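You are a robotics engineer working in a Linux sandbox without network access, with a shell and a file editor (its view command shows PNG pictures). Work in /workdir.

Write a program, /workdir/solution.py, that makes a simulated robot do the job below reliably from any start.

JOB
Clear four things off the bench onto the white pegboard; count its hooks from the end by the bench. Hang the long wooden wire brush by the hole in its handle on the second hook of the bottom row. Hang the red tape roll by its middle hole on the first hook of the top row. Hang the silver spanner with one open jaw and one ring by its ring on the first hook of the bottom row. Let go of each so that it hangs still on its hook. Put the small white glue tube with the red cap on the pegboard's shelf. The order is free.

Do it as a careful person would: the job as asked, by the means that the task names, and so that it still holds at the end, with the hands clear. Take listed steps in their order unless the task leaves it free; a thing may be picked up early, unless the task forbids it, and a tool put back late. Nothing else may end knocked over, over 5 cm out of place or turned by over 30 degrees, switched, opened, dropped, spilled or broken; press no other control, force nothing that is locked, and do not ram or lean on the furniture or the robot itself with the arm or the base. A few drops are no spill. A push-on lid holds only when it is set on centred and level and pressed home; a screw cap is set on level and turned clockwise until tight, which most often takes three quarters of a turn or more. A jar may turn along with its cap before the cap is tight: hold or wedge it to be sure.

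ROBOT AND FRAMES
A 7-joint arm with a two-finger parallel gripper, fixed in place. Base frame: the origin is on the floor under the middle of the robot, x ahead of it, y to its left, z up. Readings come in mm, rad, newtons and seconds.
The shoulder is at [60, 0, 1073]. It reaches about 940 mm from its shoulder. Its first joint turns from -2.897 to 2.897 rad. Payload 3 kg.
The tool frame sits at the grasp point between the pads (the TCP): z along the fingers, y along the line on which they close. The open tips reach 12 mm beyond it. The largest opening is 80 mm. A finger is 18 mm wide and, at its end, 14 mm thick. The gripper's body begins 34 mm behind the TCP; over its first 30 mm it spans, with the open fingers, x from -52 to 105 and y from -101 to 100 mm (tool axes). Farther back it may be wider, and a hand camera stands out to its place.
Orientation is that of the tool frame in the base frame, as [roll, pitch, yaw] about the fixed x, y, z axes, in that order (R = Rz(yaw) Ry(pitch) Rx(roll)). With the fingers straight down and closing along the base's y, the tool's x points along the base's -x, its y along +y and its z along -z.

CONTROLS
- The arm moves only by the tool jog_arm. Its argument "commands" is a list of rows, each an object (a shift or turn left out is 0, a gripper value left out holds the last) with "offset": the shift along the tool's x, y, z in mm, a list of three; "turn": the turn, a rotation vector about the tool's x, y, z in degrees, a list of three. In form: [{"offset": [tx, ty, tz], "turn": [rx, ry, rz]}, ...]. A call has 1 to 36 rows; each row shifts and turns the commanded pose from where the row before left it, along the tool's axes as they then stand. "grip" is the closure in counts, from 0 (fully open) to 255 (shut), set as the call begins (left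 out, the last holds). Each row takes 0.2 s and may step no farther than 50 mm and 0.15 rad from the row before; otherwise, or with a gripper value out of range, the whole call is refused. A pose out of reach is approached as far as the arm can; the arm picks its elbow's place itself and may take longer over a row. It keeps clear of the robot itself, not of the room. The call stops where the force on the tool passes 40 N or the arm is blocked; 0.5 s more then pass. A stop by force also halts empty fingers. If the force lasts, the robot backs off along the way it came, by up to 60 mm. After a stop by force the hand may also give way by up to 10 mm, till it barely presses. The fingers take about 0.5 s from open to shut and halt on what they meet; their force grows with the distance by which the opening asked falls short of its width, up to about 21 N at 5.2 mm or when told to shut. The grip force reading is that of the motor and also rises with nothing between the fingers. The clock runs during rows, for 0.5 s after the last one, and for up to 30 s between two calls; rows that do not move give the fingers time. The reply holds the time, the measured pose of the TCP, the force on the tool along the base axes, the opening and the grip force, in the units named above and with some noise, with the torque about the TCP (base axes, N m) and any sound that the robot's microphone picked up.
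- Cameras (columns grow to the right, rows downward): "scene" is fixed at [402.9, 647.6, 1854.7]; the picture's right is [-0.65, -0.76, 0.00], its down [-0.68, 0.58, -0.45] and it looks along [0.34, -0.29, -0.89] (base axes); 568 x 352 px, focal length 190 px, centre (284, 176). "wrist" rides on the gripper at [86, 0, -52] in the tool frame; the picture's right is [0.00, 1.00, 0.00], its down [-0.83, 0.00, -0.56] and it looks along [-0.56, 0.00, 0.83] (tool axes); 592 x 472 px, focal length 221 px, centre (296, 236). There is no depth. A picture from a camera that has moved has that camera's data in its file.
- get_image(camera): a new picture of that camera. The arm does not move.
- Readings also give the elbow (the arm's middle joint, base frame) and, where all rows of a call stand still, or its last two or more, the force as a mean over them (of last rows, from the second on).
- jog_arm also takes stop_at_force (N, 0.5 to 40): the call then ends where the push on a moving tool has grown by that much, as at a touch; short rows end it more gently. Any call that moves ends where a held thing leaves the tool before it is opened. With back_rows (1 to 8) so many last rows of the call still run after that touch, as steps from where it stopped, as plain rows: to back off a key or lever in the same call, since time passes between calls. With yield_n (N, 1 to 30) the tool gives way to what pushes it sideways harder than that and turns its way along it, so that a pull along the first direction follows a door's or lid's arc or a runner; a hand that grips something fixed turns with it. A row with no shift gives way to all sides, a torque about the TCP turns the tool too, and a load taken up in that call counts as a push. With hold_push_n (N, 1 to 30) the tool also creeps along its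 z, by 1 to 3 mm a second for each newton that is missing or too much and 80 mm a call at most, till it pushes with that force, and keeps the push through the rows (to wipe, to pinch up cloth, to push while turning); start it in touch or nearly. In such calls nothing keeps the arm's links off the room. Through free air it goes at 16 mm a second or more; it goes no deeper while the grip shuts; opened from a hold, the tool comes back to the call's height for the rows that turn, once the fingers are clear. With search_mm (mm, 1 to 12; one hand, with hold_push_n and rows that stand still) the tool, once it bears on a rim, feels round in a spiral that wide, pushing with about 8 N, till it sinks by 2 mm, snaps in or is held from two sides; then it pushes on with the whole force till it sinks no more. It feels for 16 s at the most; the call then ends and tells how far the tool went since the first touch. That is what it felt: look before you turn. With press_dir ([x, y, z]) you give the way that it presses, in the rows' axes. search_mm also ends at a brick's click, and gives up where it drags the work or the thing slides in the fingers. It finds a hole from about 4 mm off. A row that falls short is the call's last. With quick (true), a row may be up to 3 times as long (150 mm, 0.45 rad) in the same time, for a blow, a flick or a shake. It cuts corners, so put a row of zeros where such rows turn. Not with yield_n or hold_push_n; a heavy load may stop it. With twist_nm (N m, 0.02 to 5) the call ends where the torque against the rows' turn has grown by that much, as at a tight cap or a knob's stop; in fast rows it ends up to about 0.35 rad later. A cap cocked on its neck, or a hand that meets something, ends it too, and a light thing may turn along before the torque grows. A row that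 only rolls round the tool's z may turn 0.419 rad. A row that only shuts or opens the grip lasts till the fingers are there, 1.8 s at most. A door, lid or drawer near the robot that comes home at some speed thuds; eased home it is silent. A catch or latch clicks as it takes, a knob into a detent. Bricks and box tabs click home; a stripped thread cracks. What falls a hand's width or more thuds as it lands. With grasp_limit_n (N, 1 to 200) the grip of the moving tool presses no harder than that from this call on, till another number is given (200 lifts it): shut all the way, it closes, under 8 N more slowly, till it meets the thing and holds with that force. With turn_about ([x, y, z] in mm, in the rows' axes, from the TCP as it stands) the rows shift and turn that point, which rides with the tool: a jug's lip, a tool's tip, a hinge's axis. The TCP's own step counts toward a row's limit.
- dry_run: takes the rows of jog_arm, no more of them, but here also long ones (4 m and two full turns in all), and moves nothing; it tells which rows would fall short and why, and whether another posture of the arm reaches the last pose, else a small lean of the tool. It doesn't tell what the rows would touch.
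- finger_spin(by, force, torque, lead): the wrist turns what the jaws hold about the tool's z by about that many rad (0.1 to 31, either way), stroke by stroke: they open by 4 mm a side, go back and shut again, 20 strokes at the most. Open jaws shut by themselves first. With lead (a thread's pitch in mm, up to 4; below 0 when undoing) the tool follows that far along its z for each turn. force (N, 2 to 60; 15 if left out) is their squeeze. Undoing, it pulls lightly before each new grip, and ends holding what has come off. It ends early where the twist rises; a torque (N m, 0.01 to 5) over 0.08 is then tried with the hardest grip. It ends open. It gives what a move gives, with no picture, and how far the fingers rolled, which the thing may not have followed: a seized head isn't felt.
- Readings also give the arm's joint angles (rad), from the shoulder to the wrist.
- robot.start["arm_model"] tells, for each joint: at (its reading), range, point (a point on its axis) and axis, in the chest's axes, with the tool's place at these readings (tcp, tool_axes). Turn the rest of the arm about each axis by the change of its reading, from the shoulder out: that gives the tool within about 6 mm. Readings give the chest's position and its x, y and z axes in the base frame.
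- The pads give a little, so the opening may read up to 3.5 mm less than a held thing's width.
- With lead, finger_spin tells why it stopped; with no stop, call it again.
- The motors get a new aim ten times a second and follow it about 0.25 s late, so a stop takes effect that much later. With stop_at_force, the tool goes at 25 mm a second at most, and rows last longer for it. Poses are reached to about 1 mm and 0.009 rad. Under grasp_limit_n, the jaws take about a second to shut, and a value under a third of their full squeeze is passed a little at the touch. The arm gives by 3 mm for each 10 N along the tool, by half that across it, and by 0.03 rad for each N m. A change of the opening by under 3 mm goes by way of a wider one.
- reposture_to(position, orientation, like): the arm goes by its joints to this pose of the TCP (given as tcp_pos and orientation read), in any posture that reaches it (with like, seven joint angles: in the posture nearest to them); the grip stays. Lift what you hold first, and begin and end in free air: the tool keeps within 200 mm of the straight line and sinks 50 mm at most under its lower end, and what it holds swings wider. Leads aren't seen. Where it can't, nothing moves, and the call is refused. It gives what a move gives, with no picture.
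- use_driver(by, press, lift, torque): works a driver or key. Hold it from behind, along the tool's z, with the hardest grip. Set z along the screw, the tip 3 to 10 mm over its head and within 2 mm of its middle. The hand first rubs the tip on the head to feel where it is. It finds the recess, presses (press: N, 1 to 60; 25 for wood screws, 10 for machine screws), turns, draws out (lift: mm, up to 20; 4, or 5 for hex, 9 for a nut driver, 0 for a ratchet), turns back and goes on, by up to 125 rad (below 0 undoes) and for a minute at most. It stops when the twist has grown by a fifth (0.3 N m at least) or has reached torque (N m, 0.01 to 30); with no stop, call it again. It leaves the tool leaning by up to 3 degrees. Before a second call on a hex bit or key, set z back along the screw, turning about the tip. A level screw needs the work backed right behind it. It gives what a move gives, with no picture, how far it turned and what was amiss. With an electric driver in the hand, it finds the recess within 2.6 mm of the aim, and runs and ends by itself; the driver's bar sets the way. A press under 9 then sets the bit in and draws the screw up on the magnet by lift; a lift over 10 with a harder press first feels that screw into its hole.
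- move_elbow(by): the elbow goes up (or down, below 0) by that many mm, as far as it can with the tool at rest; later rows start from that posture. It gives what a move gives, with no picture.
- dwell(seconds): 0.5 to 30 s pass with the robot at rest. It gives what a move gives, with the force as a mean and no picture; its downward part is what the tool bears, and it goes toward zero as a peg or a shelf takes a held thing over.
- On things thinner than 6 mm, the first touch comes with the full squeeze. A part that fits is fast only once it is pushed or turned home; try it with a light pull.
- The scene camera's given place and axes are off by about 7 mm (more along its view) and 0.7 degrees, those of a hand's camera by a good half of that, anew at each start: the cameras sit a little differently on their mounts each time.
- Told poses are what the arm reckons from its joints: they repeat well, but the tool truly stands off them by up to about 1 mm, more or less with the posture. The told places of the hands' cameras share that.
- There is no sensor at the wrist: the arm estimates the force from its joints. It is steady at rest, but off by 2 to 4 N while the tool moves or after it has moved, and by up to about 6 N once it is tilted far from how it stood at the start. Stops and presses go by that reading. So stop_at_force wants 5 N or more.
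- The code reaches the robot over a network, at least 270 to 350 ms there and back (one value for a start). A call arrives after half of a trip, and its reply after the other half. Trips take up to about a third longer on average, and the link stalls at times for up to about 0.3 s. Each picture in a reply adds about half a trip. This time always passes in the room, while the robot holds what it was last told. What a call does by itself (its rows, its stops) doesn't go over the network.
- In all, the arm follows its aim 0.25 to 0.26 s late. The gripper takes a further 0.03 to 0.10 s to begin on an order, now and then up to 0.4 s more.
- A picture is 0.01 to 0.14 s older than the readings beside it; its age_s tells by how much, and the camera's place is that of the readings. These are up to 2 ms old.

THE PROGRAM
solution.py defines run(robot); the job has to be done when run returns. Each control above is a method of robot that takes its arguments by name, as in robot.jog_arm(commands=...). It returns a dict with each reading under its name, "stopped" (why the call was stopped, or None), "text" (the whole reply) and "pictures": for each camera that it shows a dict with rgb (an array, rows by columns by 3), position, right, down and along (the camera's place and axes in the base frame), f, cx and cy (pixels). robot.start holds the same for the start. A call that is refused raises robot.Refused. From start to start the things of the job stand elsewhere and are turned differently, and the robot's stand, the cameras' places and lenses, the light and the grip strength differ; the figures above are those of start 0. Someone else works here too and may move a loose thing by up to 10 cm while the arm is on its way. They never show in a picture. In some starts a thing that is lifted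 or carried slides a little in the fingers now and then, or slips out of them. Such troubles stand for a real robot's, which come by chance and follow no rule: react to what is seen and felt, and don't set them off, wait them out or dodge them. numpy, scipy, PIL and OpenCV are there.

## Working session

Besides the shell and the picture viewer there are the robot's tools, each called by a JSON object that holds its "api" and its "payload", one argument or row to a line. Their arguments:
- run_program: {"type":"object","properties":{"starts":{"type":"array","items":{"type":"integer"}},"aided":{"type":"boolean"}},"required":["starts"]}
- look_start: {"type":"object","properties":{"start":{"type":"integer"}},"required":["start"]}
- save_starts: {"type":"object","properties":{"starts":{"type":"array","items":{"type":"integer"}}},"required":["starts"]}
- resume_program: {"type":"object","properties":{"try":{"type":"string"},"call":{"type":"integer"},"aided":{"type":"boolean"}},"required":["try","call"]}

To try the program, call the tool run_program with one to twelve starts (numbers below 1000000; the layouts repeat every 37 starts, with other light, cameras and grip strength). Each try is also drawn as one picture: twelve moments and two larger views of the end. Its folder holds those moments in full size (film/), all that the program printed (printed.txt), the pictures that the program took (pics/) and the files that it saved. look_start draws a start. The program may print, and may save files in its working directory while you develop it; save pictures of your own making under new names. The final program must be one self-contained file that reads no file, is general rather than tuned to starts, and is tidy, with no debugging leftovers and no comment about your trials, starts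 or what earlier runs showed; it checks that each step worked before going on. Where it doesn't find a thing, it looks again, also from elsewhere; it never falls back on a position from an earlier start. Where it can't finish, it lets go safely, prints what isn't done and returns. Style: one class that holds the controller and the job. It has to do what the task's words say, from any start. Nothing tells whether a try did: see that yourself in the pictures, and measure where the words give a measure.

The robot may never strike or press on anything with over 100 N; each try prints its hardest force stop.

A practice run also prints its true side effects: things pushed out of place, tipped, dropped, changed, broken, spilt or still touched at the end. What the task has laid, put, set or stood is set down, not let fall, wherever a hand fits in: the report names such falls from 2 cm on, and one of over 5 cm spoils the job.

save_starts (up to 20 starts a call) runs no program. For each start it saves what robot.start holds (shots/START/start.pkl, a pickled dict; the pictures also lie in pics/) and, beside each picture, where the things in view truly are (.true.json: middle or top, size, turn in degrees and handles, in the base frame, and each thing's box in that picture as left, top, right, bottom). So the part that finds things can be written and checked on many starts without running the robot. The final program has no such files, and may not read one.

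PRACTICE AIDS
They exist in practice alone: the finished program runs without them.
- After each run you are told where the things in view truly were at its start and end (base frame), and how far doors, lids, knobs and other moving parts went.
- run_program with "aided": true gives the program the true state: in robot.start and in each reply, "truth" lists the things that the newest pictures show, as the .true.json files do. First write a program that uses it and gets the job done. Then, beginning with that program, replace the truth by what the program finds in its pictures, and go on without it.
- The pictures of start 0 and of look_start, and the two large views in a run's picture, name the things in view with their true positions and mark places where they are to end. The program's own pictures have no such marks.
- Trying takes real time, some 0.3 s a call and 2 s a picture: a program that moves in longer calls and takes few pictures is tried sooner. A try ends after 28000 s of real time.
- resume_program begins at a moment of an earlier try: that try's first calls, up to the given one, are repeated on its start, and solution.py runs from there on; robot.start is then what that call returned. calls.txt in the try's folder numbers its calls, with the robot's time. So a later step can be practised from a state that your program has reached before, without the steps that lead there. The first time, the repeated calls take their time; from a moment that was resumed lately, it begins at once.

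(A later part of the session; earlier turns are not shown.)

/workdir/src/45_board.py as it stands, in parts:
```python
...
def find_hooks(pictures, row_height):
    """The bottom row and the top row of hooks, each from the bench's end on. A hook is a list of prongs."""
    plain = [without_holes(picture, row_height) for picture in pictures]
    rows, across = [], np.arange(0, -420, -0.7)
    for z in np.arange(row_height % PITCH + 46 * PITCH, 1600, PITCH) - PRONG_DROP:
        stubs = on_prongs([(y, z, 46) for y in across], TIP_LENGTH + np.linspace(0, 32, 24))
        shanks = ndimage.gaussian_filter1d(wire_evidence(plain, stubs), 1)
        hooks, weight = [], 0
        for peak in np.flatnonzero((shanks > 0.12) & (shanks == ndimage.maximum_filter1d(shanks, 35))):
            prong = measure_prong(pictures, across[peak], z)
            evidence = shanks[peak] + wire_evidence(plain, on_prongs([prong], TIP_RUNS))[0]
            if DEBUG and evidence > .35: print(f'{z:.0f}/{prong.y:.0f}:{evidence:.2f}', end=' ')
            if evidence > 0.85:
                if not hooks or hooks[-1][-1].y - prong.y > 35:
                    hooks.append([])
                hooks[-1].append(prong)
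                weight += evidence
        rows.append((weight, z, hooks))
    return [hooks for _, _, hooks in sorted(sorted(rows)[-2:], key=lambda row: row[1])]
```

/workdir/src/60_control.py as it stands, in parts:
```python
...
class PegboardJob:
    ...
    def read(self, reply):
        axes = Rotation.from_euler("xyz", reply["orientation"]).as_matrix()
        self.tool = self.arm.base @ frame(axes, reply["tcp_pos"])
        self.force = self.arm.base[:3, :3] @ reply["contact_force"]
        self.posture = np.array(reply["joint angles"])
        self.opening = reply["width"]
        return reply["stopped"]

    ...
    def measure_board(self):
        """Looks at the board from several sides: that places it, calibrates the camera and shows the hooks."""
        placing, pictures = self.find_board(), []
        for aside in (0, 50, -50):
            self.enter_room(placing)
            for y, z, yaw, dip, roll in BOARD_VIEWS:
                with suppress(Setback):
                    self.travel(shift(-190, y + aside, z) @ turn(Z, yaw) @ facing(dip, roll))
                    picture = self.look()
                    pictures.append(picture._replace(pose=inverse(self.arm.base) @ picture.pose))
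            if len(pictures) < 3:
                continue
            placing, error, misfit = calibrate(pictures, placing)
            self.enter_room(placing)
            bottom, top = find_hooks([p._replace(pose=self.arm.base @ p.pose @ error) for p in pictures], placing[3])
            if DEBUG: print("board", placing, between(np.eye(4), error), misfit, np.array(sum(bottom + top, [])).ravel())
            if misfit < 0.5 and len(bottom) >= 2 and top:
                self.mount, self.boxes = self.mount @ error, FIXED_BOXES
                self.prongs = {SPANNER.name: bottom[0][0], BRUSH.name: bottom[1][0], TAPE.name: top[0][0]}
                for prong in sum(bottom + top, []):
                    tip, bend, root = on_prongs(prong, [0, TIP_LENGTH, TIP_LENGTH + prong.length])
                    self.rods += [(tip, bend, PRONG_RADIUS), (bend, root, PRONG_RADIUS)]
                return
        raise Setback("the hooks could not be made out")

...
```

```bash
cd /workdir && sed -i '/if DEBUG > 1/d' src/45_board.py && for d in runs/02[467]* runs/031*; do echo -n "${d#runs/}: $(grep -c lag $d/out.txt)/$(grep -c sunk $d/out.txt) "; done; echo; grep -A30 "take wire" runs/027_start61/out.txt | grep -o "lag.*\|sunk.*" | tr '\n' ' '; echo; for d in runs/02[467]* runs/03*; do grep -o "\] 0\.[0-9][0-9][0-9]* \[" $d/out.txt | awk 'length>14' | head -1 | cut -c3-6; done | sort | tr '\n' ' '
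```

```text
024_start11: 32/4 024_start13: 32/4 024_start14: 32/4 024_start15: 32/4 024_start16: 32/4 024_start2: 32/4 024_start29: 32/4 024_start30: 32/4 024_start31: 24/2 024_start63: 32/4 026_start17: 32/4 026_start18: 32/4 026_start19: 32/4 026_start20: 32/4 026_start21: 32/4 026_start22: 32/4 026_start25: 32/4 026_start28: 32/4 026_start31: 32/4 026_start32: 32/4 026_start33: 20/3 026_start34: 32/4 027_start33: 32/4 027_start35: 32/4 027_start36: 32/4 027_start38: 32/4 027_start43: 32/4 027_start44: 32/4 027_start49: 32/4 027_start57: 32/4 027_start61: 32/4 027_start64: 32/4 027_start65: 32/4 027_start68: 32/4 031_start100: 32/4 031_start101: 32/4 031_start102: 0/0 031_start103: 47/9 031_start104: 32/4 031_start105: 32/4 031_start106: 32/4 031_start107: 32/4 031_start108: 32/4 031_start109: 32/4 031_start110: 32/4 031_start111: 32/4 
lag [-0.28 -0.73 -0.09] lag [-0.15 -0.49 -0.57] lag [ 0.43 -1.03 -0.4 ] lag [ 0.07 -0.97 -0.37] lag [ 0.28 -0.84 -0.51] lag [ 0.66 -0.87 -0.68] lag [ 0.02 -1.    1.07] lag [ 0.08 -1.    1.14] lag [ 0.47 -0.73  0.59] lag [ 0.94 -0.69 -0.34] lag [ 0.71 -0.71 -0.44] lag [ 0.01 -1.04  0.16] sunk wire brush -0.7174213860476792 lag [ 0.12 -0.28 -0.62] lag [-0.63 -0.1  -0.26] lag [0.48 0.49 0.17] lag [ 0.83 -0.5  -0.58] lag [ 0.01 -0.3  -0.89] lag [ 0.32 -0.17 -0.19] 
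0.16 0.16 0.16 0.16 0.16 0.16 0.17 0.17 0.17 0.17 0.17 0.17 0.17 0.17 0.17 0.17 0.17 0.18 0.18 0.18 0.18 0.18 0.18 0.18 0.18 0.18 0.18 0.18 0.18 0.18 0.18 0.18 0.19 0.20 0.20 0.20 0.20 0.20 0.20 0.21 0.21 0.21 0.21 0.22 0.22 0.22 0.22 0.31 0.50 0.56 
```

```bash
cd /workdir && grep -n "take\|sunk\|Setback\|!!\|shut" runs/031_start103/out.txt | cut -c1-220; grep -h -o "sunk glue tube .\{5\}" runs/02[467]*/out.txt runs/031*/out.txt | awk '{print $4}' | sort -g | tr '\n' ' '
```

```text
3:take glue tube [-382.48  252.79] [  9.     0.   -16.45  -0.    -0.44  -0.  ] <12@66> still glue 0.79 [-1.39 -1.44  0.01] <13@68> still glue 0.69 [0.05 0.59 0.02] 
4:down [ 0.    0.56 -0.27] [-0.6  2.   0.5] shut 17.8 [-0.7  2.8  2.6]
5:[75] !! heard: thud
6:[76] !! STOP reposture_to the held thing left the tool; the commanded pose is now the measured one
7:Setback: the held thing left the tool; the commanded pose is now the measured one
9:take glue tube [-338.7   327.54] [  9.     0.   -16.45  -0.68   0.    -3.07] <17@94> still glue 0.71 [-2.75 -1.44  0.  ] <18@96> still glue 0.72 [5.61 0.18 0.07] 
10:down [ 0.31 -0.46  0.13] [-1.4  0.6 -0.3] shut 17.8 [-1.4  0.9 -0.6]
14:sunk glue tube -9.633876320596528
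18:sunk glue tube -9.633876320596528
22:sunk glue tube -12.133876320596528
26:sunk glue tube -7.807084863533873
30:sunk glue tube -15.951906558697829
34:sunk glue tube -2.8159641485917746
37:take tape roll [-201.86  384.87] [  0.     0.   -16.21   0.27  -0.16   2.08] <23@177> still tape 0.75 [-0.19 -0.31 -0.08] <24@179> still tape 0.37 [ 5.53  2.22 -0.07] tape roll 0.78/0.62 0.78/0.61 Setback: the tape ro
39:take tape roll [-250.42  312.79] [  0.    0.  -14.3   0.    0.    0. ] <28@198> still tape 0.73 [-0.07 -0.64 -0.37] <29@200> still tape 0.74 [-0.57  0.33 -0.32] 
40:down [-0.67  0.53  0.  ] [-0.6  0.1  0. ] shut 54.2 [-0.6  0.6  0.2]
46:<36@225> hold [-0.14  0.03 -0.14  0.    0.   -0.  ] 0.8 [-3.6 -0.2  2.4] [0.75] sunk tape roll 0.8735433937606558
49:take wire brush [-611.01  336.98] [-33.    0.  -24.3   0.    0.    0. ] <41@250> still wire 0.76 [-3.64 -1.19  0.05] <42@252> still wire 0.72 [0.7  0.43 0.23] 
50:down [ 0.76  1.37 -0.7 ] [0.  1.1 0.5] shut 29.4 [-0.3  0.8  0.4]
63:<56@292> hold [-0.04 -0.01 -0.01 -0.    0.    0.  ] 0.96 [-2.6  0.5  0.5] [0.01] sunk wire brush -0.14727298231559383
66:take spanner [-71.43 257.5 ] [ -0.39  -4.61 -24.16   0.19  -0.21   1.48] <61@319> still span 0.79 [ 0.63  1.33 -0.07] <62@321> still span 0.73 [ 0.42  0.72 -0.06] 
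68:take spanner [-171.87  251.24] [ -8.    0.  -13.1   0.    0.    0. ] <66@343> still span 0.69 [-0.03  0.52 -0.01] <67@345> still span 0.64 [ 0.54 -0.21 -0.02] 
69:down [ 0.13 -0.34 -0.5 ] [-0.5 -0.4 -0.8] shut 12.9 [-0.7 -0.1 -0.8]
72:take spanner [-200.25  142.11] [32.  0. -2.  0.  0.  0.] <71@368> still span 0.72 [ 1.9  -0.21 -0.11] <72@370> still span 0.75 [ 0.01  0.19 -0.21] 
73:down [-0.03 -0.1  -0.2 ] [-0.3  0.1  0.2] shut 12.2 [-0.2 -0.3  0.6]
86:<86@406> hold [-0.11  0.    0.16 -0.    0.   -0.  ] 0.68 [-4.4 -0.6  1.2] [0.65] sunk spanner -0.1931415574524804
-15.9 -12.1 -9.63 -9.63 -7.80 -5.13 -3.56 -3.41 -2.81 -2.36 -2.35 -2.15 -1.60 -1.58 -1.54 -1.48 -1.29 -1.23 -0.98 -0.96 -0.96 -0.96 -0.65 -0.62 -0.52 -0.46 -0.44 -0.36 -0.34 -0.30 -0.24 -0.22 -0.19 -0.18 -0.16 -0.15 -0.12 -0.08 -0.05 0.036 0.063 0.072 0.118 0.136 0.148 0.154 0.166 0.218 0.336 
```

```bash
cd /workdir && sed -n 9,36p runs/031_start103/out.txt | cut -c1-200; cat dev/c.py; python dev/c.py 31 103 97 165 | cut -c1-200
```

```text
take glue tube [-338.7   327.54] [  9.     0.   -16.45  -0.68   0.    -3.07] <17@94> still glue 0.71 [-2.75 -1.44  0.  ] <18@96> still glue 0.72 [5.61 0.18 0.07] 
down [ 0.31 -0.46  0.13] [-1.4  0.6 -0.3] shut 17.8 [-1.4  0.9 -0.6]
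lag [0.05 0.58 0.06]
lag [-0.05  0.58 -0.24]
lag [ 0.05  0.49 -0.34]
sunk glue tube -9.633876320596528
lag [0.2  0.85 0.13]
lag [-0.    0.55 -0.07]
lag [0.2  0.35 0.53]
sunk glue tube -9.633876320596528
lag [-0.1   0.55  0.53]
lag [-0.3   0.45  0.53]
lag [0.57 0.22 1.25]
sunk glue tube -12.133876320596528
lag [ 0.1   0.74 -0.17]
lag [-0.1   0.84 -0.37]
lag [-0.    0.34 -0.77]
sunk glue tube -7.807084863533873
lag [-0.13  0.32 -0.15]
lag [-0.33  0.33 -0.25]
lag [-0.03  0.62  0.05]
sunk glue tube -15.951906558697829
lag [-0.13  0.52  0.75]
lag [-0.43  0.43  0.65]
lag [-0.53  0.53  0.15]
sunk glue tube -2.8159641485917746
<19@157> red 172
<20@165> <21@169> <22@172> tape roll 0.67/0.83 0.67/0.83 wire brush 0.67/0.70 0.55/0.66 spanner 0.88/0.87 0.81/0.65 
exec(open('/workdir/dev/lib.py').read())
run,s,a,b=map(int,sys.argv[1:5]);L=pickle.load(open(f'/workdir/runs/{run:03d}_start{s}/log.pkl','rb'));j=offline(s%37);j.lying={}
for n,(name,k,o) in enumerate(L['calls']):
    if a<=n<=b and name not in('dwell','get_image'):
        if isinstance(o,str): print(n,'REFUSED',np.array(k.get('like')),o[:150]);continue
        q=np.array(o['joint angles']);j.opening=o['width']
        print(n,name[:3],round(o['time_s']),q,('dq %.2f'%norm(q-k['like'])) if 'like' in k else '',carry(L['base'],o['tcp_pos']).round(),j.route_gaps(q[None]).ravel().round(),'F',(L['base'][:3,:3]@o['contact_force']).round(),(o['stopped'] or '')[:50],np.array(k['like']) if o['stopped'] and 'like' in k else '')
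97 jog 164 [ 1.13  0.65 -0.14  1.87 -0.63  0.39  1.36]  [-327.  328.  836.] [110.   2. 467.] F [-1.  1. -0.]  
98 jog 166 [ 1.13  0.65 -0.14  1.87 -0.63  0.39  1.36]  [-327.  328.  836.] [110.   2. 467.] F [-1.  1. -1.]  
99 jog 168 [ 1.16  0.41 -0.1   2.   -0.6   0.52  1.33]  [-366.  319.  922.] [151.  89. 463.] F [-1. -1. -2.]  
100 rep 170 [ 1.05  0.29 -0.11  2.   -0.52  0.6   1.18] dq 0.05 [-293.  269.  988.] [154. 129. 464.] F [-3.  1.  0.]  
101 rep 172 [ 0.88  0.17 -0.07  2.   -0.47  0.68  1.05] dq 0.00 [-236.  204. 1051.] [155. 176. 459.] F [-0.  0.  1.]  
102 rep 174 [ 0.79  0.06 -0.11  2.   -0.41  0.77  0.92] dq 0.08 [-194.  129. 1112.] [156. 188. 444.] F [-1. -1. -1.]  
103 rep 175 [ 0.72 -0.07 -0.15  2.01 -0.36  0.85  0.78] dq 0.17 [-170.   49. 1169.] [152. 143. 429.] F [-1. -0. -0.]  
104 rep 177 [ 0.43 -0.12 -0.03  2.04 -0.25  0.9   0.52] dq 0.01 [-149.  -43. 1178.] [113.  85. 411.] F [-1.  0. -1.]  
105 rep 179 [ 0.27 -0.16 -0.04  2.05 -0.15  0.95  0.27] dq 0.00 [-143. -134. 1185.] [101.  68. 398.] F [-1.  0. -2.]  
106 rep 180 [ 0.11 -0.21 -0.05  2.07 -0.06  1.    0.01] dq 0.01 [-151. -218. 1194.] [105.  71. 389.] F [-1.  1. -1.]  
107 rep 181 [-0.04 -0.2  -0.07  2.08  0.04  0.95 -0.18] dq 0.01 [-145. -300. 1193.] [ 79.  52. 393.] F [-0. -0. -0.]  
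108 rep 183 [-0.18 -0.19 -0.09  2.08  0.13  0.9  -0.37] dq 0.02 [-152. -384. 1192.] [ 80.  72. 399.] F [-1. -0. -1.]  
109 rep 184 [-0.34 -0.18 -0.1   2.08  0.22  0.85 -0.56] dq 0.02 [-171. -470. 1195.] [101.  50. 407.] F [-1.  0.  1.]  
111 jog 188 [-0.3   0.2  -0.07  1.69  0.22  0.85 -0.47]  [ -41. -469. 1170.] [ 30.  14. 463.] F [-1.  0. -0.]  
112 jog 190 [-0.3   0.2  -0.07  1.7   0.22  0.85 -0.47]  [ -41. -469. 1169.] [ 31.  14. 463.] F [-2.  0. -1.]  
113 jog 192 [-0.3   0.21 -0.06  1.75  0.23  0.79 -0.49]  [ -41. -469. 1140.] [ 31.  14. 465.] F [-2.  0.  0.]  
114 jog 195 [-0.3   0.21 -0.06  1.76  0.23  0.76 -0.5 ]  [ -41. -470. 1134.] [ 32.  11. 465.] F [-1. -1.  0.] stopped in row 12: the force on the tool changed b 
115 jog 203 [-0.32 -0.09 -0.09  2.    0.22  0.85 -0.54]  [-138. -470. 1187.] [ 77.  19. 425.] F [-1.  0. -0.]  
116 jog 206 [-0.33 -0.18 -0.11  2.09  0.22  0.86 -0.56]  [-172. -470. 1194.] [101.  52. 406.] F [-1.  1.  1.]  
117 rep 207 [-0.33 -0.18 -0.11  2.09  0.22  0.84 -0.56] dq 0.01 [-171. -469. 1194.] [102.  51. 407.] F [-2.  1. -1.]  
119 jog 212 [-0.29  0.22 -0.07  1.67  0.22  0.85 -0.47]  [ -34. -469. 1170.] [ 29.   7. 465.] F [-2.  0. -0.]  
120 jog 213 [-0.29  0.22 -0.07  1.67  0.22  0.85 -0.47]  [ -34. -469. 1169.] [ 29.   7. 465.] F [-1.  0. -0.]  
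121 jog 215 [-0.29  0.23 -0.07  1.72  0.23  0.79 -0.49]  [ -34. -470. 1141.] [ 26.   7. 466.] F [-1. -0.  0.]  
122 jog 218 [-0.29  0.24 -0.07  1.73  0.23  0.77 -0.49]  [ -33. -469. 1134.] [ 26.   6. 466.] F [-1. -1.  1.] stopped in row 13: the force on the tool changed b 
123 jog 226 [-0.31 -0.07 -0.1   1.98  0.22  0.84 -0.53]  [-130. -470. 1188.] [ 74.  14. 429.] F [-2.  1. -0.]  
124 jog 229 [-0.32 -0.18 -0.11  2.08  0.21  0.85 -0.55]  [-168. -470. 1195.] [100.  48. 409.] F [-1.  1. -1.]  
125 rep 230 [-0.32 -0.18 -0.12  2.09  0.21  0.85 -0.55] dq 0.01 [-171. -470. 1194.] [101.  50. 407.] F [-1. -0. -0.]  
127 jog 235 [-0.28  0.18 -0.08  1.72  0.22  0.84 -0.48]  [ -47. -469. 1170.] [ 33.  17. 463.] F [-1. -0. -0.]  
128 jog 236 [-0.28  0.18 -0.08  1.72  0.22  0.84 -0.48]  [ -47. -469. 1170.] [ 33.  17. 463.] F [-1. -0. -0.]  
129 jog 238 [-0.28  0.19 -0.08  1.77  0.23  0.78 -0.5 ]  [ -46. -470. 1142.] [ 36.  19. 464.] F [ 1. -0.  2.]  
130 jog 241 [-0.28  0.19 -0.08  1.78  0.24  0.76 -0.5 ]  [ -47. -470. 1137.] [ 37.  14. 464.] F [-1.  1.  0.] stopped in row 10: the force on the tool changed b 
131 jog 249 [-0.3  -0.1  -0.11  2.02  0.22  0.83 -0.54]  [-143. -470. 1189.] [ 82.  25. 422.] F [-1. -1. -1.]  
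132 jog 252 [-0.31 -0.18 -0.12  2.09  0.21  0.84 -0.55]  [-170. -470. 1194.] [101.  50. 408.] F [ 0.  0. -0.]  
133 rep 253 [-0.31 -0.18 -0.12  2.09  0.21  0.85 -0.55] dq 0.01 [-171. -470. 1195.] [102.  51. 407.] F [-1.  0. -1.]  
135 jog 258 [-0.27  0.24 -0.09  1.64  0.22  0.86 -0.47]  [ -28. -469. 1171.] [ 24.   1. 465.] F [-1.  1. -1.]  
136 jog 258 [-0.27  0.23 -0.09  1.64  0.22  0.86 -0.47]  [ -28. -469. 1171.] [ 25.   1. 465.] F [-1.  1. -1.]  
137 jog 261 [-0.27  0.25 -0.09  1.7   0.23  0.8  -0.48]  [ -28. -470. 1142.] [ 20.   1. 467.] F [-2.  2. -0.]  
138 jog 264 [-0.27  0.25 -0.08  1.72  0.24  0.77 -0.49]  [ -29. -470. 1134.] [ 22.   2. 467.] F [-2.  0.  0.] stopped in row 12: the force on the tool changed b 
139 jog 272 [-0.29 -0.04 -0.11  1.96  0.22  0.84 -0.53]  [-123. -469. 1188.] [ 68.   8. 433.] F [-0.  0.  1.]  
140 jog 275 [-0.31 -0.18 -0.13  2.08  0.21  0.85 -0.55]  [-168. -469. 1195.] [ 99.  48. 408.] F [-1. -0. -1.]  
141 rep 277 [-0.31 -0.18 -0.13  2.09  0.21  0.85 -0.55] dq 0.01 [-171. -469. 1195.] [101.  51. 407.] F [-1.  0. -2.]  
143 jog 281 [-0.27  0.2  -0.1   1.71  0.23  0.84 -0.48]  [ -41. -470. 1163.] [ 34.  15. 464.] F [-1.  1. -1.]  
144 jog 282 [-0.27  0.2  -0.1   1.71  0.23  0.84 -0.48]  [ -41. -470. 1163.] [ 34.  15. 464.] F [-1.  1. -0.]  
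145 jog 285 [-0.27  0.21 -0.09  1.76  0.25  0.77 -0.5 ]  [ -41. -469. 1134.] [ 31.  12. 465.] F [-1. -1.  2.]  
146 jog 287 [-0.27  0.21 -0.09  1.76  0.25  0.77 -0.5 ]  [ -41. -469. 1134.] [ 31.  13. 465.] F [-1. -1.  0.] stopped in row 6: the force on the tool changed by 
147 jog 295 [-0.29 -0.09 -0.12  2.01  0.22  0.83 -0.54]  [-140. -470. 1185.] [ 79.  23. 423.] F [-1.  1. -0.]  
148 jog 297 [-0.3  -0.18 -0.14  2.09  0.21  0.85 -0.55]  [-171. -470. 1192.] [101.  52. 406.] F [-1.  0.  0.]  
149 rep 298 [-0.3  -0.18 -0.13  2.09  0.21  0.85 -0.55] dq 0.01 [-171. -470. 1195.] [101.  51. 407.] F [-2.  0. -0.]  
151 jog 303 [-0.26  0.2  -0.1   1.67  0.23  0.87 -0.47]  [ -38. -469. 1177.] [ 23.  11. 463.] F [-1. -1. -2.]  
152 jog 304 [-0.26  0.2  -0.1   1.67  0.23  0.87 -0.47]  [ -38. -470. 1177.] [ 23.  11. 463.] F [-1. -0. -0.]  
153 jog 307 [-0.26  0.21 -0.1   1.73  0.24  0.81 -0.49]  [ -39. -469. 1148.] [ 29.  12. 465.] F [-1.  1.  1.]  
154 jog 311 [-0.26  0.22 -0.1   1.75  0.25  0.77 -0.5 ]  [ -38. -470. 1134.] [ 29.  12. 465.] F [-1. -0.  0.] stopped in row 19: the force on the tool changed b 
155 jog 313 [-0.26  0.22 -0.1   1.75  0.25  0.77 -0.5 ]  [ -38. -470. 1134.] [ 29.  12. 465.] F [-1. -0. -1.]  
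156 jog 315 [-0.27  0.12 -0.11  1.74  0.22  0.88 -0.48]  [ -66. -470. 1194.] [ 21.  -2. 458.] F [-1.  0. -1.]  
159 rep 321 [-0.13 -0.27 -0.2   1.84  0.21  1.12 -0.5 ] dq 0.01 [-173. -406. 1337.] [ 78.  59. 420.] F [-2. -0.  0.]  
160 rep 323 [ 0.01 -0.65 -0.3   1.92  0.19  1.37 -0.52] dq 0.00 [-317. -365. 1423.] [ 85. 169. 376.] F [-2. -0. -1.]  
161 rep 324 [ 0.34 -0.33 -0.1   1.71  0.02  1.71 -0.8 ] dq 0.02 [-274. -146. 1353.] [117. 128. 378.] F [-1.  1.  0.]  
162 rep 326 [ 0.46  0.1   0.07  1.46 -0.04  1.56 -0.77] dq 0.05 [-186.   47. 1259.] [113.  81. 415.] F [-1.  1. -0.]  
163 rep 328 [ 0.63  0.53  0.2   1.23 -0.1   1.39 -0.75] dq 0.02 [-191.  250. 1109.] [149. 107. 442.] F [-0.  1.  0.]  
```

```bash
cd /workdir && python - <<'EOF'
def sub(f,a,b):
    s=open(f).read(); assert s.count(a)==1,(f,a); open(f,'w').write(s.replace(a,b))
sub('src/45_board.py','if evidence > 0.85:','if evidence > 0.62:')
sub('src/45_board.py','rows.append((weight, z, hooks))','rows.append((weight, z, hooks if weight > 2 else []))')
sub('src/60_control.py','misfit < 0.5','misfit < 1')
EOF
dev/mk.sh dev/tail.py
```

```text
(no output)
```

{"api": "run_program", "payload": {
  "starts": [102,112,113,114,115,116,117,118,119,120,121,122],
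  "aided": true
}}

```text
start 102: the program ran to its end; ended at 675 s after 424 calls; force stops 0; side effects: none; picture: runs/032_start102/film.png
truly, at the start (base frame, mm): wire brush middle [177.0, 434.0, 840.0], turned 2.0 degrees; bottom second pegboard hook top [709.0, -136.0, 1303.0], turned -90.0 degrees; insulating tape roll middle [520.0, 547.0, 829.0], turned 65.0 degrees; top left pegboard hook top [703.0, 118.0, 1507.0], turned -90.0 degrees; spanner middle [673.0, 547.0, 824.0], turned 73.0 degrees; bottom left pegboard hook top [726.0, 118.0, 1302.0], turned -90.0 degrees; glue tube middle [134.0, 519.0, 826.0], turned 18.0 degrees; pegboard shelf top [710.0, -250.0, 1108.0], turned -90.0 degrees
truly, at the end (base frame, mm): wire brush middle [661.0, -136.0, 1181.0], turned 179.0 degrees; bottom second pegboard hook top [709.0, -136.0, 1303.0], turned -90.0 degrees; insulating tape roll middle [695.0, 118.0, 1489.0], turned -101.0 degrees; top left pegboard hook top [703.0, 118.0, 1507.0], turned -90.0 degrees; spanner middle [724.0, 128.0, 1220.0], turned -158.0 degrees; bottom left pegboard hook top [726.0, 118.0, 1302.0], turned -90.0 degrees; glue tube middle [712.0, -275.0, 1114.0], turned -179.0 degrees; pegboard shelf top [710.0, -250.0, 1108.0], turned -90.0 degrees
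truly, parts that move: magnifier lens turns from 0 (shut) to 55 (open) degrees: 0 at the start, 0 to 0 on the way, 0 at the end

start 112: the program ran to its end; ended at 493 s after 300 calls; force stops 0; side effects: none; picture: runs/032_start112/film.png
truly, at the start (base frame, mm): wire brush middle [284.0, 495.0, 840.0], turned 32.0 degrees; bottom second pegboard hook top [659.0, -36.0, 1303.0], turned -90.0 degrees; insulating tape roll middle [460.0, 664.0, 829.0], turned -54.0 degrees; top left pegboard hook top [653.0, 218.0, 1507.0], turned -90.0 degrees; spanner middle [604.0, 476.0, 824.0], turned -26.0 degrees; bottom left pegboard hook top [676.0, 218.0, 1302.0], turned -90.0 degrees; glue tube middle [177.0, 635.0, 826.0], turned -114.0 degrees; pegboard shelf top [660.0, -150.0, 1108.0], turned -90.0 degrees
truly, at the end (base frame, mm): wire brush middle [611.0, -36.0, 1181.0], turned -180.0 degrees; bottom second pegboard hook top [659.0, -36.0, 1303.0], turned -90.0 degrees; insulating tape roll middle [646.0, 218.0, 1489.0], turned 90.0 degrees; top left pegboard hook top [653.0, 218.0, 1507.0], turned -90.0 degrees; spanner middle [672.0, 229.0, 1220.0], turned -168.0 degrees; bottom left pegboard hook top [676.0, 218.0, 1302.0], turned -90.0 degrees; glue tube middle [655.0, -176.0, 1114.0], turned -180.0 degrees; pegboard shelf top [660.0, -150.0, 1108.0], turned -90.0 degrees
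truly, parts that move: magnifier lens turns from 0 (shut) to 55 (open) degrees: 0 at the start, 0 to 0 on the way, 0 at the end

start 113: the program ran to its end; ended at 516 s after 329 calls; force stops 0; side effects: none; picture: runs/032_start113/film.png
truly, at the start (base frame, mm): wire brush middle [200.0, 628.0, 840.0], turned -78.0 degrees; bottom second pegboard hook top [659.0, -86.0, 1303.0], turned -90.0 degrees; insulating tape roll middle [456.0, 613.0, 829.0], turned -179.0 degrees; spanner middle [591.0, 631.0, 824.0], turned -139.0 degrees; bottom left pegboard hook top [676.0, 168.0, 1302.0], turned -90.0 degrees; glue tube middle [373.0, 615.0, 826.0], turned -11.0 degrees; pegboard shelf top [660.0, -200.0, 1108.0], turned -90.0 degrees
truly, at the end (base frame, mm): wire brush middle [611.0, -86.0, 1181.0], turned 180.0 degrees; bottom second pegboard hook top [659.0, -86.0, 1303.0], turned -90.0 degrees; insulating tape roll middle [646.0, 168.0, 1488.0], turned -88.0 degrees; top left pegboard hook top [653.0, 168.0, 1507.0], turned -90.0 degrees; spanner middle [671.0, 179.0, 1220.0], turned -171.0 degrees; bottom left pegboard hook top [676.0, 168.0, 1302.0], turned -90.0 degrees; glue tube middle [659.0, -226.0, 1114.0], turned 1.0 degrees; pegboard shelf top [660.0, -200.0, 1108.0], turned -90.0 degrees

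start 114: the program ran to its end; ended at 1084 s after 628 calls; force stops 0; side effects: none; picture: runs/032_start114/film.png
truly, at the start (base frame, mm): wire brush middle [331.0, 358.0, 840.0], turned -166.0 degrees; bottom second pegboard hook top [759.0, -136.0, 1303.0], turned -90.0 degrees; insulating tape roll middle [668.0, 529.0, 829.0], turned -152.0 degrees; top left pegboard hook top [753.0, 118.0, 1507.0], turned -90.0 degrees; spanner middle [556.0, 436.0, 824.0], turned -180.0 degrees; bottom left pegboard hook top [776.0, 118.0, 1302.0], turned -90.0 degrees; glue tube middle [466.0, 519.0, 826.0], turned -176.0 degrees; pegboard shelf top [760.0, -250.0, 1108.0], turned -90.0 degrees
truly, at the end (base frame, mm): wire brush middle [711.0, -142.0, 1181.0], turned -170.0 degrees; bottom second pegboard hook top [759.0, -136.0, 1303.0], turned -90.0 degrees; insulating tape roll middle [744.0, 118.0, 1489.0], turned 101.0 degrees; top left pegboard hook top [753.0, 118.0, 1507.0], turned -90.0 degrees; spanner middle [773.0, 128.0, 1220.0], turned -162.0 degrees; bottom left pegboard hook top [776.0, 118.0, 1302.0], turned -90.0 degrees; glue tube middle [758.0, -276.0, 1114.0], turned -180.0 degrees; pegboard shelf top [760.0, -250.0, 1108.0], turned -90.0 degrees
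truly, parts that move: magnifier lens turns from 0 (shut) to 55 (open) degrees: 0 at the start, 0 to 0 on the way, 0 at the end; lamp switch turns from -13 (shut) to 13 (open) degrees: -13 at the start, -13 to -13 on the way, -13 at the end

start 115: the program ran to its end; ended at 489 s after 309 calls; force stops 0; side effects: none; picture: runs/032_start115/film.png
truly, at the start (base frame, mm): wire brush middle [570.0, 156.0, 840.0], turned -70.0 degrees; bottom second pegboard hook top [476.0, -527.0, 1303.0], turned -135.0 degrees; insulating tape roll middle [872.0, 25.0, 829.0], turned 126.0 degrees; top left pegboard hook top [651.0, -342.0, 1507.0], turned -135.0 degrees; spanner middle [757.0, 75.0, 824.0], turned -111.0 degrees; bottom left pegboard hook top [668.0, -359.0, 1302.0], turned -135.0 degrees; glue tube middle [593.0, 281.0, 826.0], turned -49.0 degrees; pegboard shelf top [396.0, -608.0, 1108.0], turned -135.0 degrees
truly, at the end (base frame, mm): wire brush middle [441.0, -494.0, 1181.0], turned 136.0 degrees; bottom second pegboard hook top [476.0, -527.0, 1303.0], turned -135.0 degrees; insulating tape roll middle [646.0, -337.0, 1489.0], turned -133.0 degrees; top left pegboard hook top [651.0, -342.0, 1507.0], turned -135.0 degrees; spanner middle [672.0, -349.0, 1220.0], turned 151.0 degrees; bottom left pegboard hook top [668.0, -359.0, 1302.0], turned -135.0 degrees; glue tube middle [375.0, -624.0, 1114.0], turned 135.0 degrees; pegboard shelf top [396.0, -608.0, 1108.0], turned -135.0 degrees
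truly, parts that move: magnifier lens turns from 0 (shut) to 55 (open) degrees: 0 at the start, 0 to 0 on the way, 0 at the end

start 116: the program ran to its end; ended at 544 s after 327 calls; force stops 1, the hardest at 40 N; side effects: none; picture: runs/032_start116/film.png
truly, at the start (base frame, mm): wire brush middle [50.0, 500.0, 840.0], turned 122.0 degrees; bottom second pegboard hook top [659.0, -136.0, 1303.0], turned -90.0 degrees; insulating tape roll middle [262.0, 560.0, 829.0], turned 176.0 degrees; top left pegboard hook top [653.0, 118.0, 1507.0], turned -90.0 degrees; spanner middle [669.0, 564.0, 824.0], turned 65.0 degrees; bottom left pegboard hook top [676.0, 118.0, 1302.0], turned -90.0 degrees; glue tube middle [175.0, 489.0, 826.0], turned 62.0 degrees; pegboard shelf top [660.0, -250.0, 1108.0], turned -90.0 degrees
truly, at the end (base frame, mm): wire brush middle [611.0, -136.0, 1181.0], turned -180.0 degrees; bottom second pegboard hook top [659.0, -136.0, 1303.0], turned -90.0 degrees; insulating tape roll middle [645.0, 118.0, 1489.0], turned 175.0 degrees; top left pegboard hook top [653.0, 118.0, 1507.0], turned -90.0 degrees; spanner middle [672.0, 129.0, 1220.0], turned -165.0 degrees; bottom left pegboard hook top [676.0, 118.0, 1302.0], turned -90.0 degrees; glue tube middle [661.0, -276.0, 1114.0], turned -180.0 degrees; pegboard shelf top [660.0, -250.0, 1108.0], turned -90.0 degrees
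truly, parts that move: magnifier lens turns from 0 (shut) to 55 (open) degrees: 0 at the start, 0 to 0 on the way, 0 at the end; stripper handle turns from 0 (shut) to 22 (open) degrees: -0 at the start, -0 to -0 on the way, -0 at the end

start 117: the program ran to its end; ended at 539 s after 337 calls; force stops 0; side effects: none; picture: runs/032_start117/film.png
truly, at the start (base frame, mm): wire brush middle [159.0, 525.0, 840.0], turned 70.0 degrees; bottom second pegboard hook top [659.0, -36.0, 1303.0], turned -90.0 degrees; insulating tape roll middle [470.0, 606.0, 829.0], turned 21.0 degrees; spanner middle [673.0, 592.0, 824.0], turned 56.0 degrees; bottom left pegboard hook top [676.0, 218.0, 1302.0], turned -90.0 degrees; glue tube middle [267.0, 629.0, 826.0], turned -53.0 degrees; pegboard shelf top [660.0, -150.0, 1108.0], turned -90.0 degrees
truly, at the end (base frame, mm): wire brush middle [611.0, -36.0, 1181.0], turned -180.0 degrees; bottom second pegboard hook top [659.0, -36.0, 1303.0], turned -90.0 degrees; insulating tape roll middle [646.0, 218.0, 1489.0], turned -87.0 degrees; top left pegboard hook top [653.0, 218.0, 1507.0], turned -90.0 degrees; spanner middle [673.0, 228.0, 1220.0], turned -160.0 degrees; bottom left pegboard hook top [676.0, 218.0, 1302.0], turned -90.0 degrees; glue tube middle [660.0, -176.0, 1114.0], turned -180.0 degrees; pegboard shelf top [660.0, -150.0, 1108.0], turned -90.0 degrees

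start 118: the program ran to its end; ended at 498 s after 306 calls; force stops 0; side effects: none; picture: runs/032_start118/film.png
truly, at the start (base frame, mm): wire brush middle [1.0, 557.0, 840.0], turned 98.0 degrees; bottom second pegboard hook top [559.0, -36.0, 1303.0], turned -90.0 degrees; insulating tape roll middle [377.0, 676.0, 829.0], turned 68.0 degrees; top left pegboard hook top [553.0, 218.0, 1507.0], turned -90.0 degrees; spanner middle [548.0, 688.0, 824.0], turned -126.0 degrees; bottom left pegboard hook top [576.0, 218.0, 1302.0], turned -90.0 degrees; glue tube middle [124.0, 609.0, 826.0], turned 65.0 degrees; pegboard shelf top [560.0, -150.0, 1108.0], turned -90.0 degrees
truly, at the end (base frame, mm): wire brush middle [510.0, -33.0, 1181.0], turned 175.0 degrees; bottom second pegboard hook top [559.0, -36.0, 1303.0], turned -90.0 degrees; insulating tape roll middle [546.0, 218.0, 1488.0], turned 172.0 degrees; top left pegboard hook top [553.0, 218.0, 1507.0], turned -90.0 degrees; spanner middle [572.0, 228.0, 1220.0], turned -159.0 degrees; bottom left pegboard hook top [576.0, 218.0, 1302.0], turned -90.0 degrees; glue tube middle [557.0, -176.0, 1114.0], turned 180.0 degrees; pegboard shelf top [560.0, -150.0, 1108.0], turned -90.0 degrees
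truly, parts that move: magnifier lens turns from 0 (shut) to 55 (open) degrees: 0 at the start, 0 to 0 on the way, 0 at the end

start 119: the program ran to its end; ended at 512 s after 323 calls; force stops 0; side effects: none; picture: runs/032_start119/film.png
truly, at the start (base frame, mm): wire brush middle [34.0, 648.0, 840.0], turned -65.0 degrees; bottom second pegboard hook top [559.0, 64.0, 1303.0], turned -90.0 degrees; insulating tape roll middle [361.0, 637.0, 829.0], turned 168.0 degrees; top left pegboard hook top [553.0, 318.0, 1507.0], turned -90.0 degrees; spanner middle [507.0, 596.0, 824.0], turned 58.0 degrees; bottom left pegboard hook top [576.0, 318.0, 1302.0], turned -90.0 degrees; glue tube middle [222.0, 695.0, 826.0], turned -161.0 degrees; pegboard shelf top [560.0, -50.0, 1108.0], turned -90.0 degrees
truly, at the end (base frame, mm): wire brush middle [511.0, 71.0, 1181.0], turned 170.0 degrees; bottom second pegboard hook top [559.0, 64.0, 1303.0], turned -90.0 degrees; insulating tape roll middle [545.0, 319.0, 1489.0], turned -86.0 degrees; top left pegboard hook top [553.0, 318.0, 1507.0], turned -90.0 degrees; spanner middle [570.0, 329.0, 1220.0], turned -164.0 degrees; bottom left pegboard hook top [576.0, 318.0, 1302.0], turned -90.0 degrees; glue tube middle [558.0, -75.0, 1114.0], turned -180.0 degrees; pegboard shelf top [560.0, -50.0, 1108.0], turned -90.0 degrees
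truly, parts that move: magnifier lens turns from 0 (shut) to 55 (open) degrees: 0 at the start, 0 to 0 on the way, 0 at the end

start 120: the program ran to its end; ended at 522 s after 331 calls; force stops 0; side effects: none; picture: runs/032_start120/film.png
truly, at the start (base frame, mm): wire brush middle [220.0, 450.0, 840.0], turned 0.0 degrees; bottom second pegboard hook top [659.0, -86.0, 1303.0], turned -90.0 degrees; insulating tape roll middle [455.0, 541.0, 829.0], turned 87.0 degrees; top left pegboard hook top [653.0, 168.0, 1507.0], turned -90.0 degrees; spanner middle [632.0, 600.0, 824.0], turned 19.0 degrees; bottom left pegboard hook top [676.0, 168.0, 1302.0], turned -90.0 degrees; glue tube middle [195.0, 534.0, 826.0], turned 70.0 degrees; pegboard shelf top [660.0, -200.0, 1108.0], turned -90.0 degrees
truly, at the end (base frame, mm): wire brush middle [611.0, -88.0, 1181.0], turned -178.0 degrees; bottom second pegboard hook top [659.0, -86.0, 1303.0], turned -90.0 degrees; insulating tape roll middle [646.0, 168.0, 1488.0], turned 87.0 degrees; top left pegboard hook top [653.0, 168.0, 1507.0], turned -90.0 degrees; spanner middle [672.0, 178.0, 1220.0], turned -162.0 degrees; bottom left pegboard hook top [676.0, 168.0, 1302.0], turned -90.0 degrees; glue tube middle [658.0, -226.0, 1114.0], turned 180.0 degrees; pegboard shelf top [660.0, -200.0, 1108.0], turned -90.0 degrees
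truly, parts that move: magnifier lens turns from 0 (shut) to 55 (open) degrees: 0 at the start, 0 to 0 on the way, 0 at the end

start 121: the program ran to its end; ended at 482 s after 303 calls; force stops 0; side effects: none; picture: runs/032_start121/film.png
truly, at the start (base frame, mm): wire brush middle [363.0, 415.0, 840.0], turned 35.0 degrees; bottom second pegboard hook top [370.0, -421.0, 1303.0], turned -135.0 degrees; insulating tape roll middle [750.0, 180.0, 829.0], turned -141.0 degrees; top left pegboard hook top [545.0, -236.0, 1507.0], turned -135.0 degrees; spanner middle [646.0, 115.0, 824.0], turned -9.0 degrees; bottom left pegboard hook top [562.0, -253.0, 1302.0], turned -135.0 degrees; glue tube middle [477.0, 188.0, 826.0], turned -179.0 degrees; pegboard shelf top [290.0, -502.0, 1108.0], turned -135.0 degrees
truly, at the end (base frame, mm): wire brush middle [331.0, -392.0, 1181.0], turned 146.0 degrees; bottom second pegboard hook top [370.0, -421.0, 1303.0], turned -135.0 degrees; insulating tape roll middle [539.0, -230.0, 1489.0], turned 34.0 degrees; top left pegboard hook top [545.0, -236.0, 1507.0], turned -135.0 degrees; spanner middle [567.0, -243.0, 1220.0], turned 145.0 degrees; bottom left pegboard hook top [562.0, -253.0, 1302.0], turned -135.0 degrees; glue tube middle [279.0, -528.0, 1114.0], turned 135.0 degrees; pegboard shelf top [290.0, -502.0, 1108.0], turned -135.0 degrees

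start 122: the program ran to its end; ended at 506 s after 308 calls; force stops 0; side effects: none; picture: runs/032_start122/film.png
truly, at the start (base frame, mm): wire brush middle [198.0, 558.0, 840.0], turned -50.0 degrees; bottom second pegboard hook top [709.0, -136.0, 1303.0], turned -90.0 degrees; insulating tape roll middle [487.0, 464.0, 829.0], turned -121.0 degrees; top left pegboard hook top [703.0, 118.0, 1507.0], turned -90.0 degrees; spanner middle [710.0, 409.0, 824.0], turned -38.0 degrees; bottom left pegboard hook top [726.0, 118.0, 1302.0], turned -90.0 degrees; glue tube middle [412.0, 589.0, 826.0], turned -145.0 degrees; pegboard shelf top [710.0, -250.0, 1108.0], turned -90.0 degrees
truly, at the end (base frame, mm): wire brush middle [661.0, -135.0, 1181.0], turned -180.0 degrees; bottom second pegboard hook top [709.0, -136.0, 1303.0], turned -90.0 degrees; insulating tape roll middle [696.0, 118.0, 1489.0], turned 87.0 degrees; top left pegboard hook top [703.0, 118.0, 1507.0], turned -90.0 degrees; spanner middle [723.0, 128.0, 1220.0], turned -159.0 degrees; bottom left pegboard hook top [726.0, 118.0, 1302.0], turned -90.0 degrees; glue tube middle [711.0, -275.0, 1114.0], turned -180.0 degrees; pegboard shelf top [710.0, -250.0, 1108.0], turned -90.0 degrees
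truly, parts that move: magnifier lens turns from 0 (shut) to 55 (open) degrees: 0 at the start, 0 to 0 on the way, 0 at the end
```

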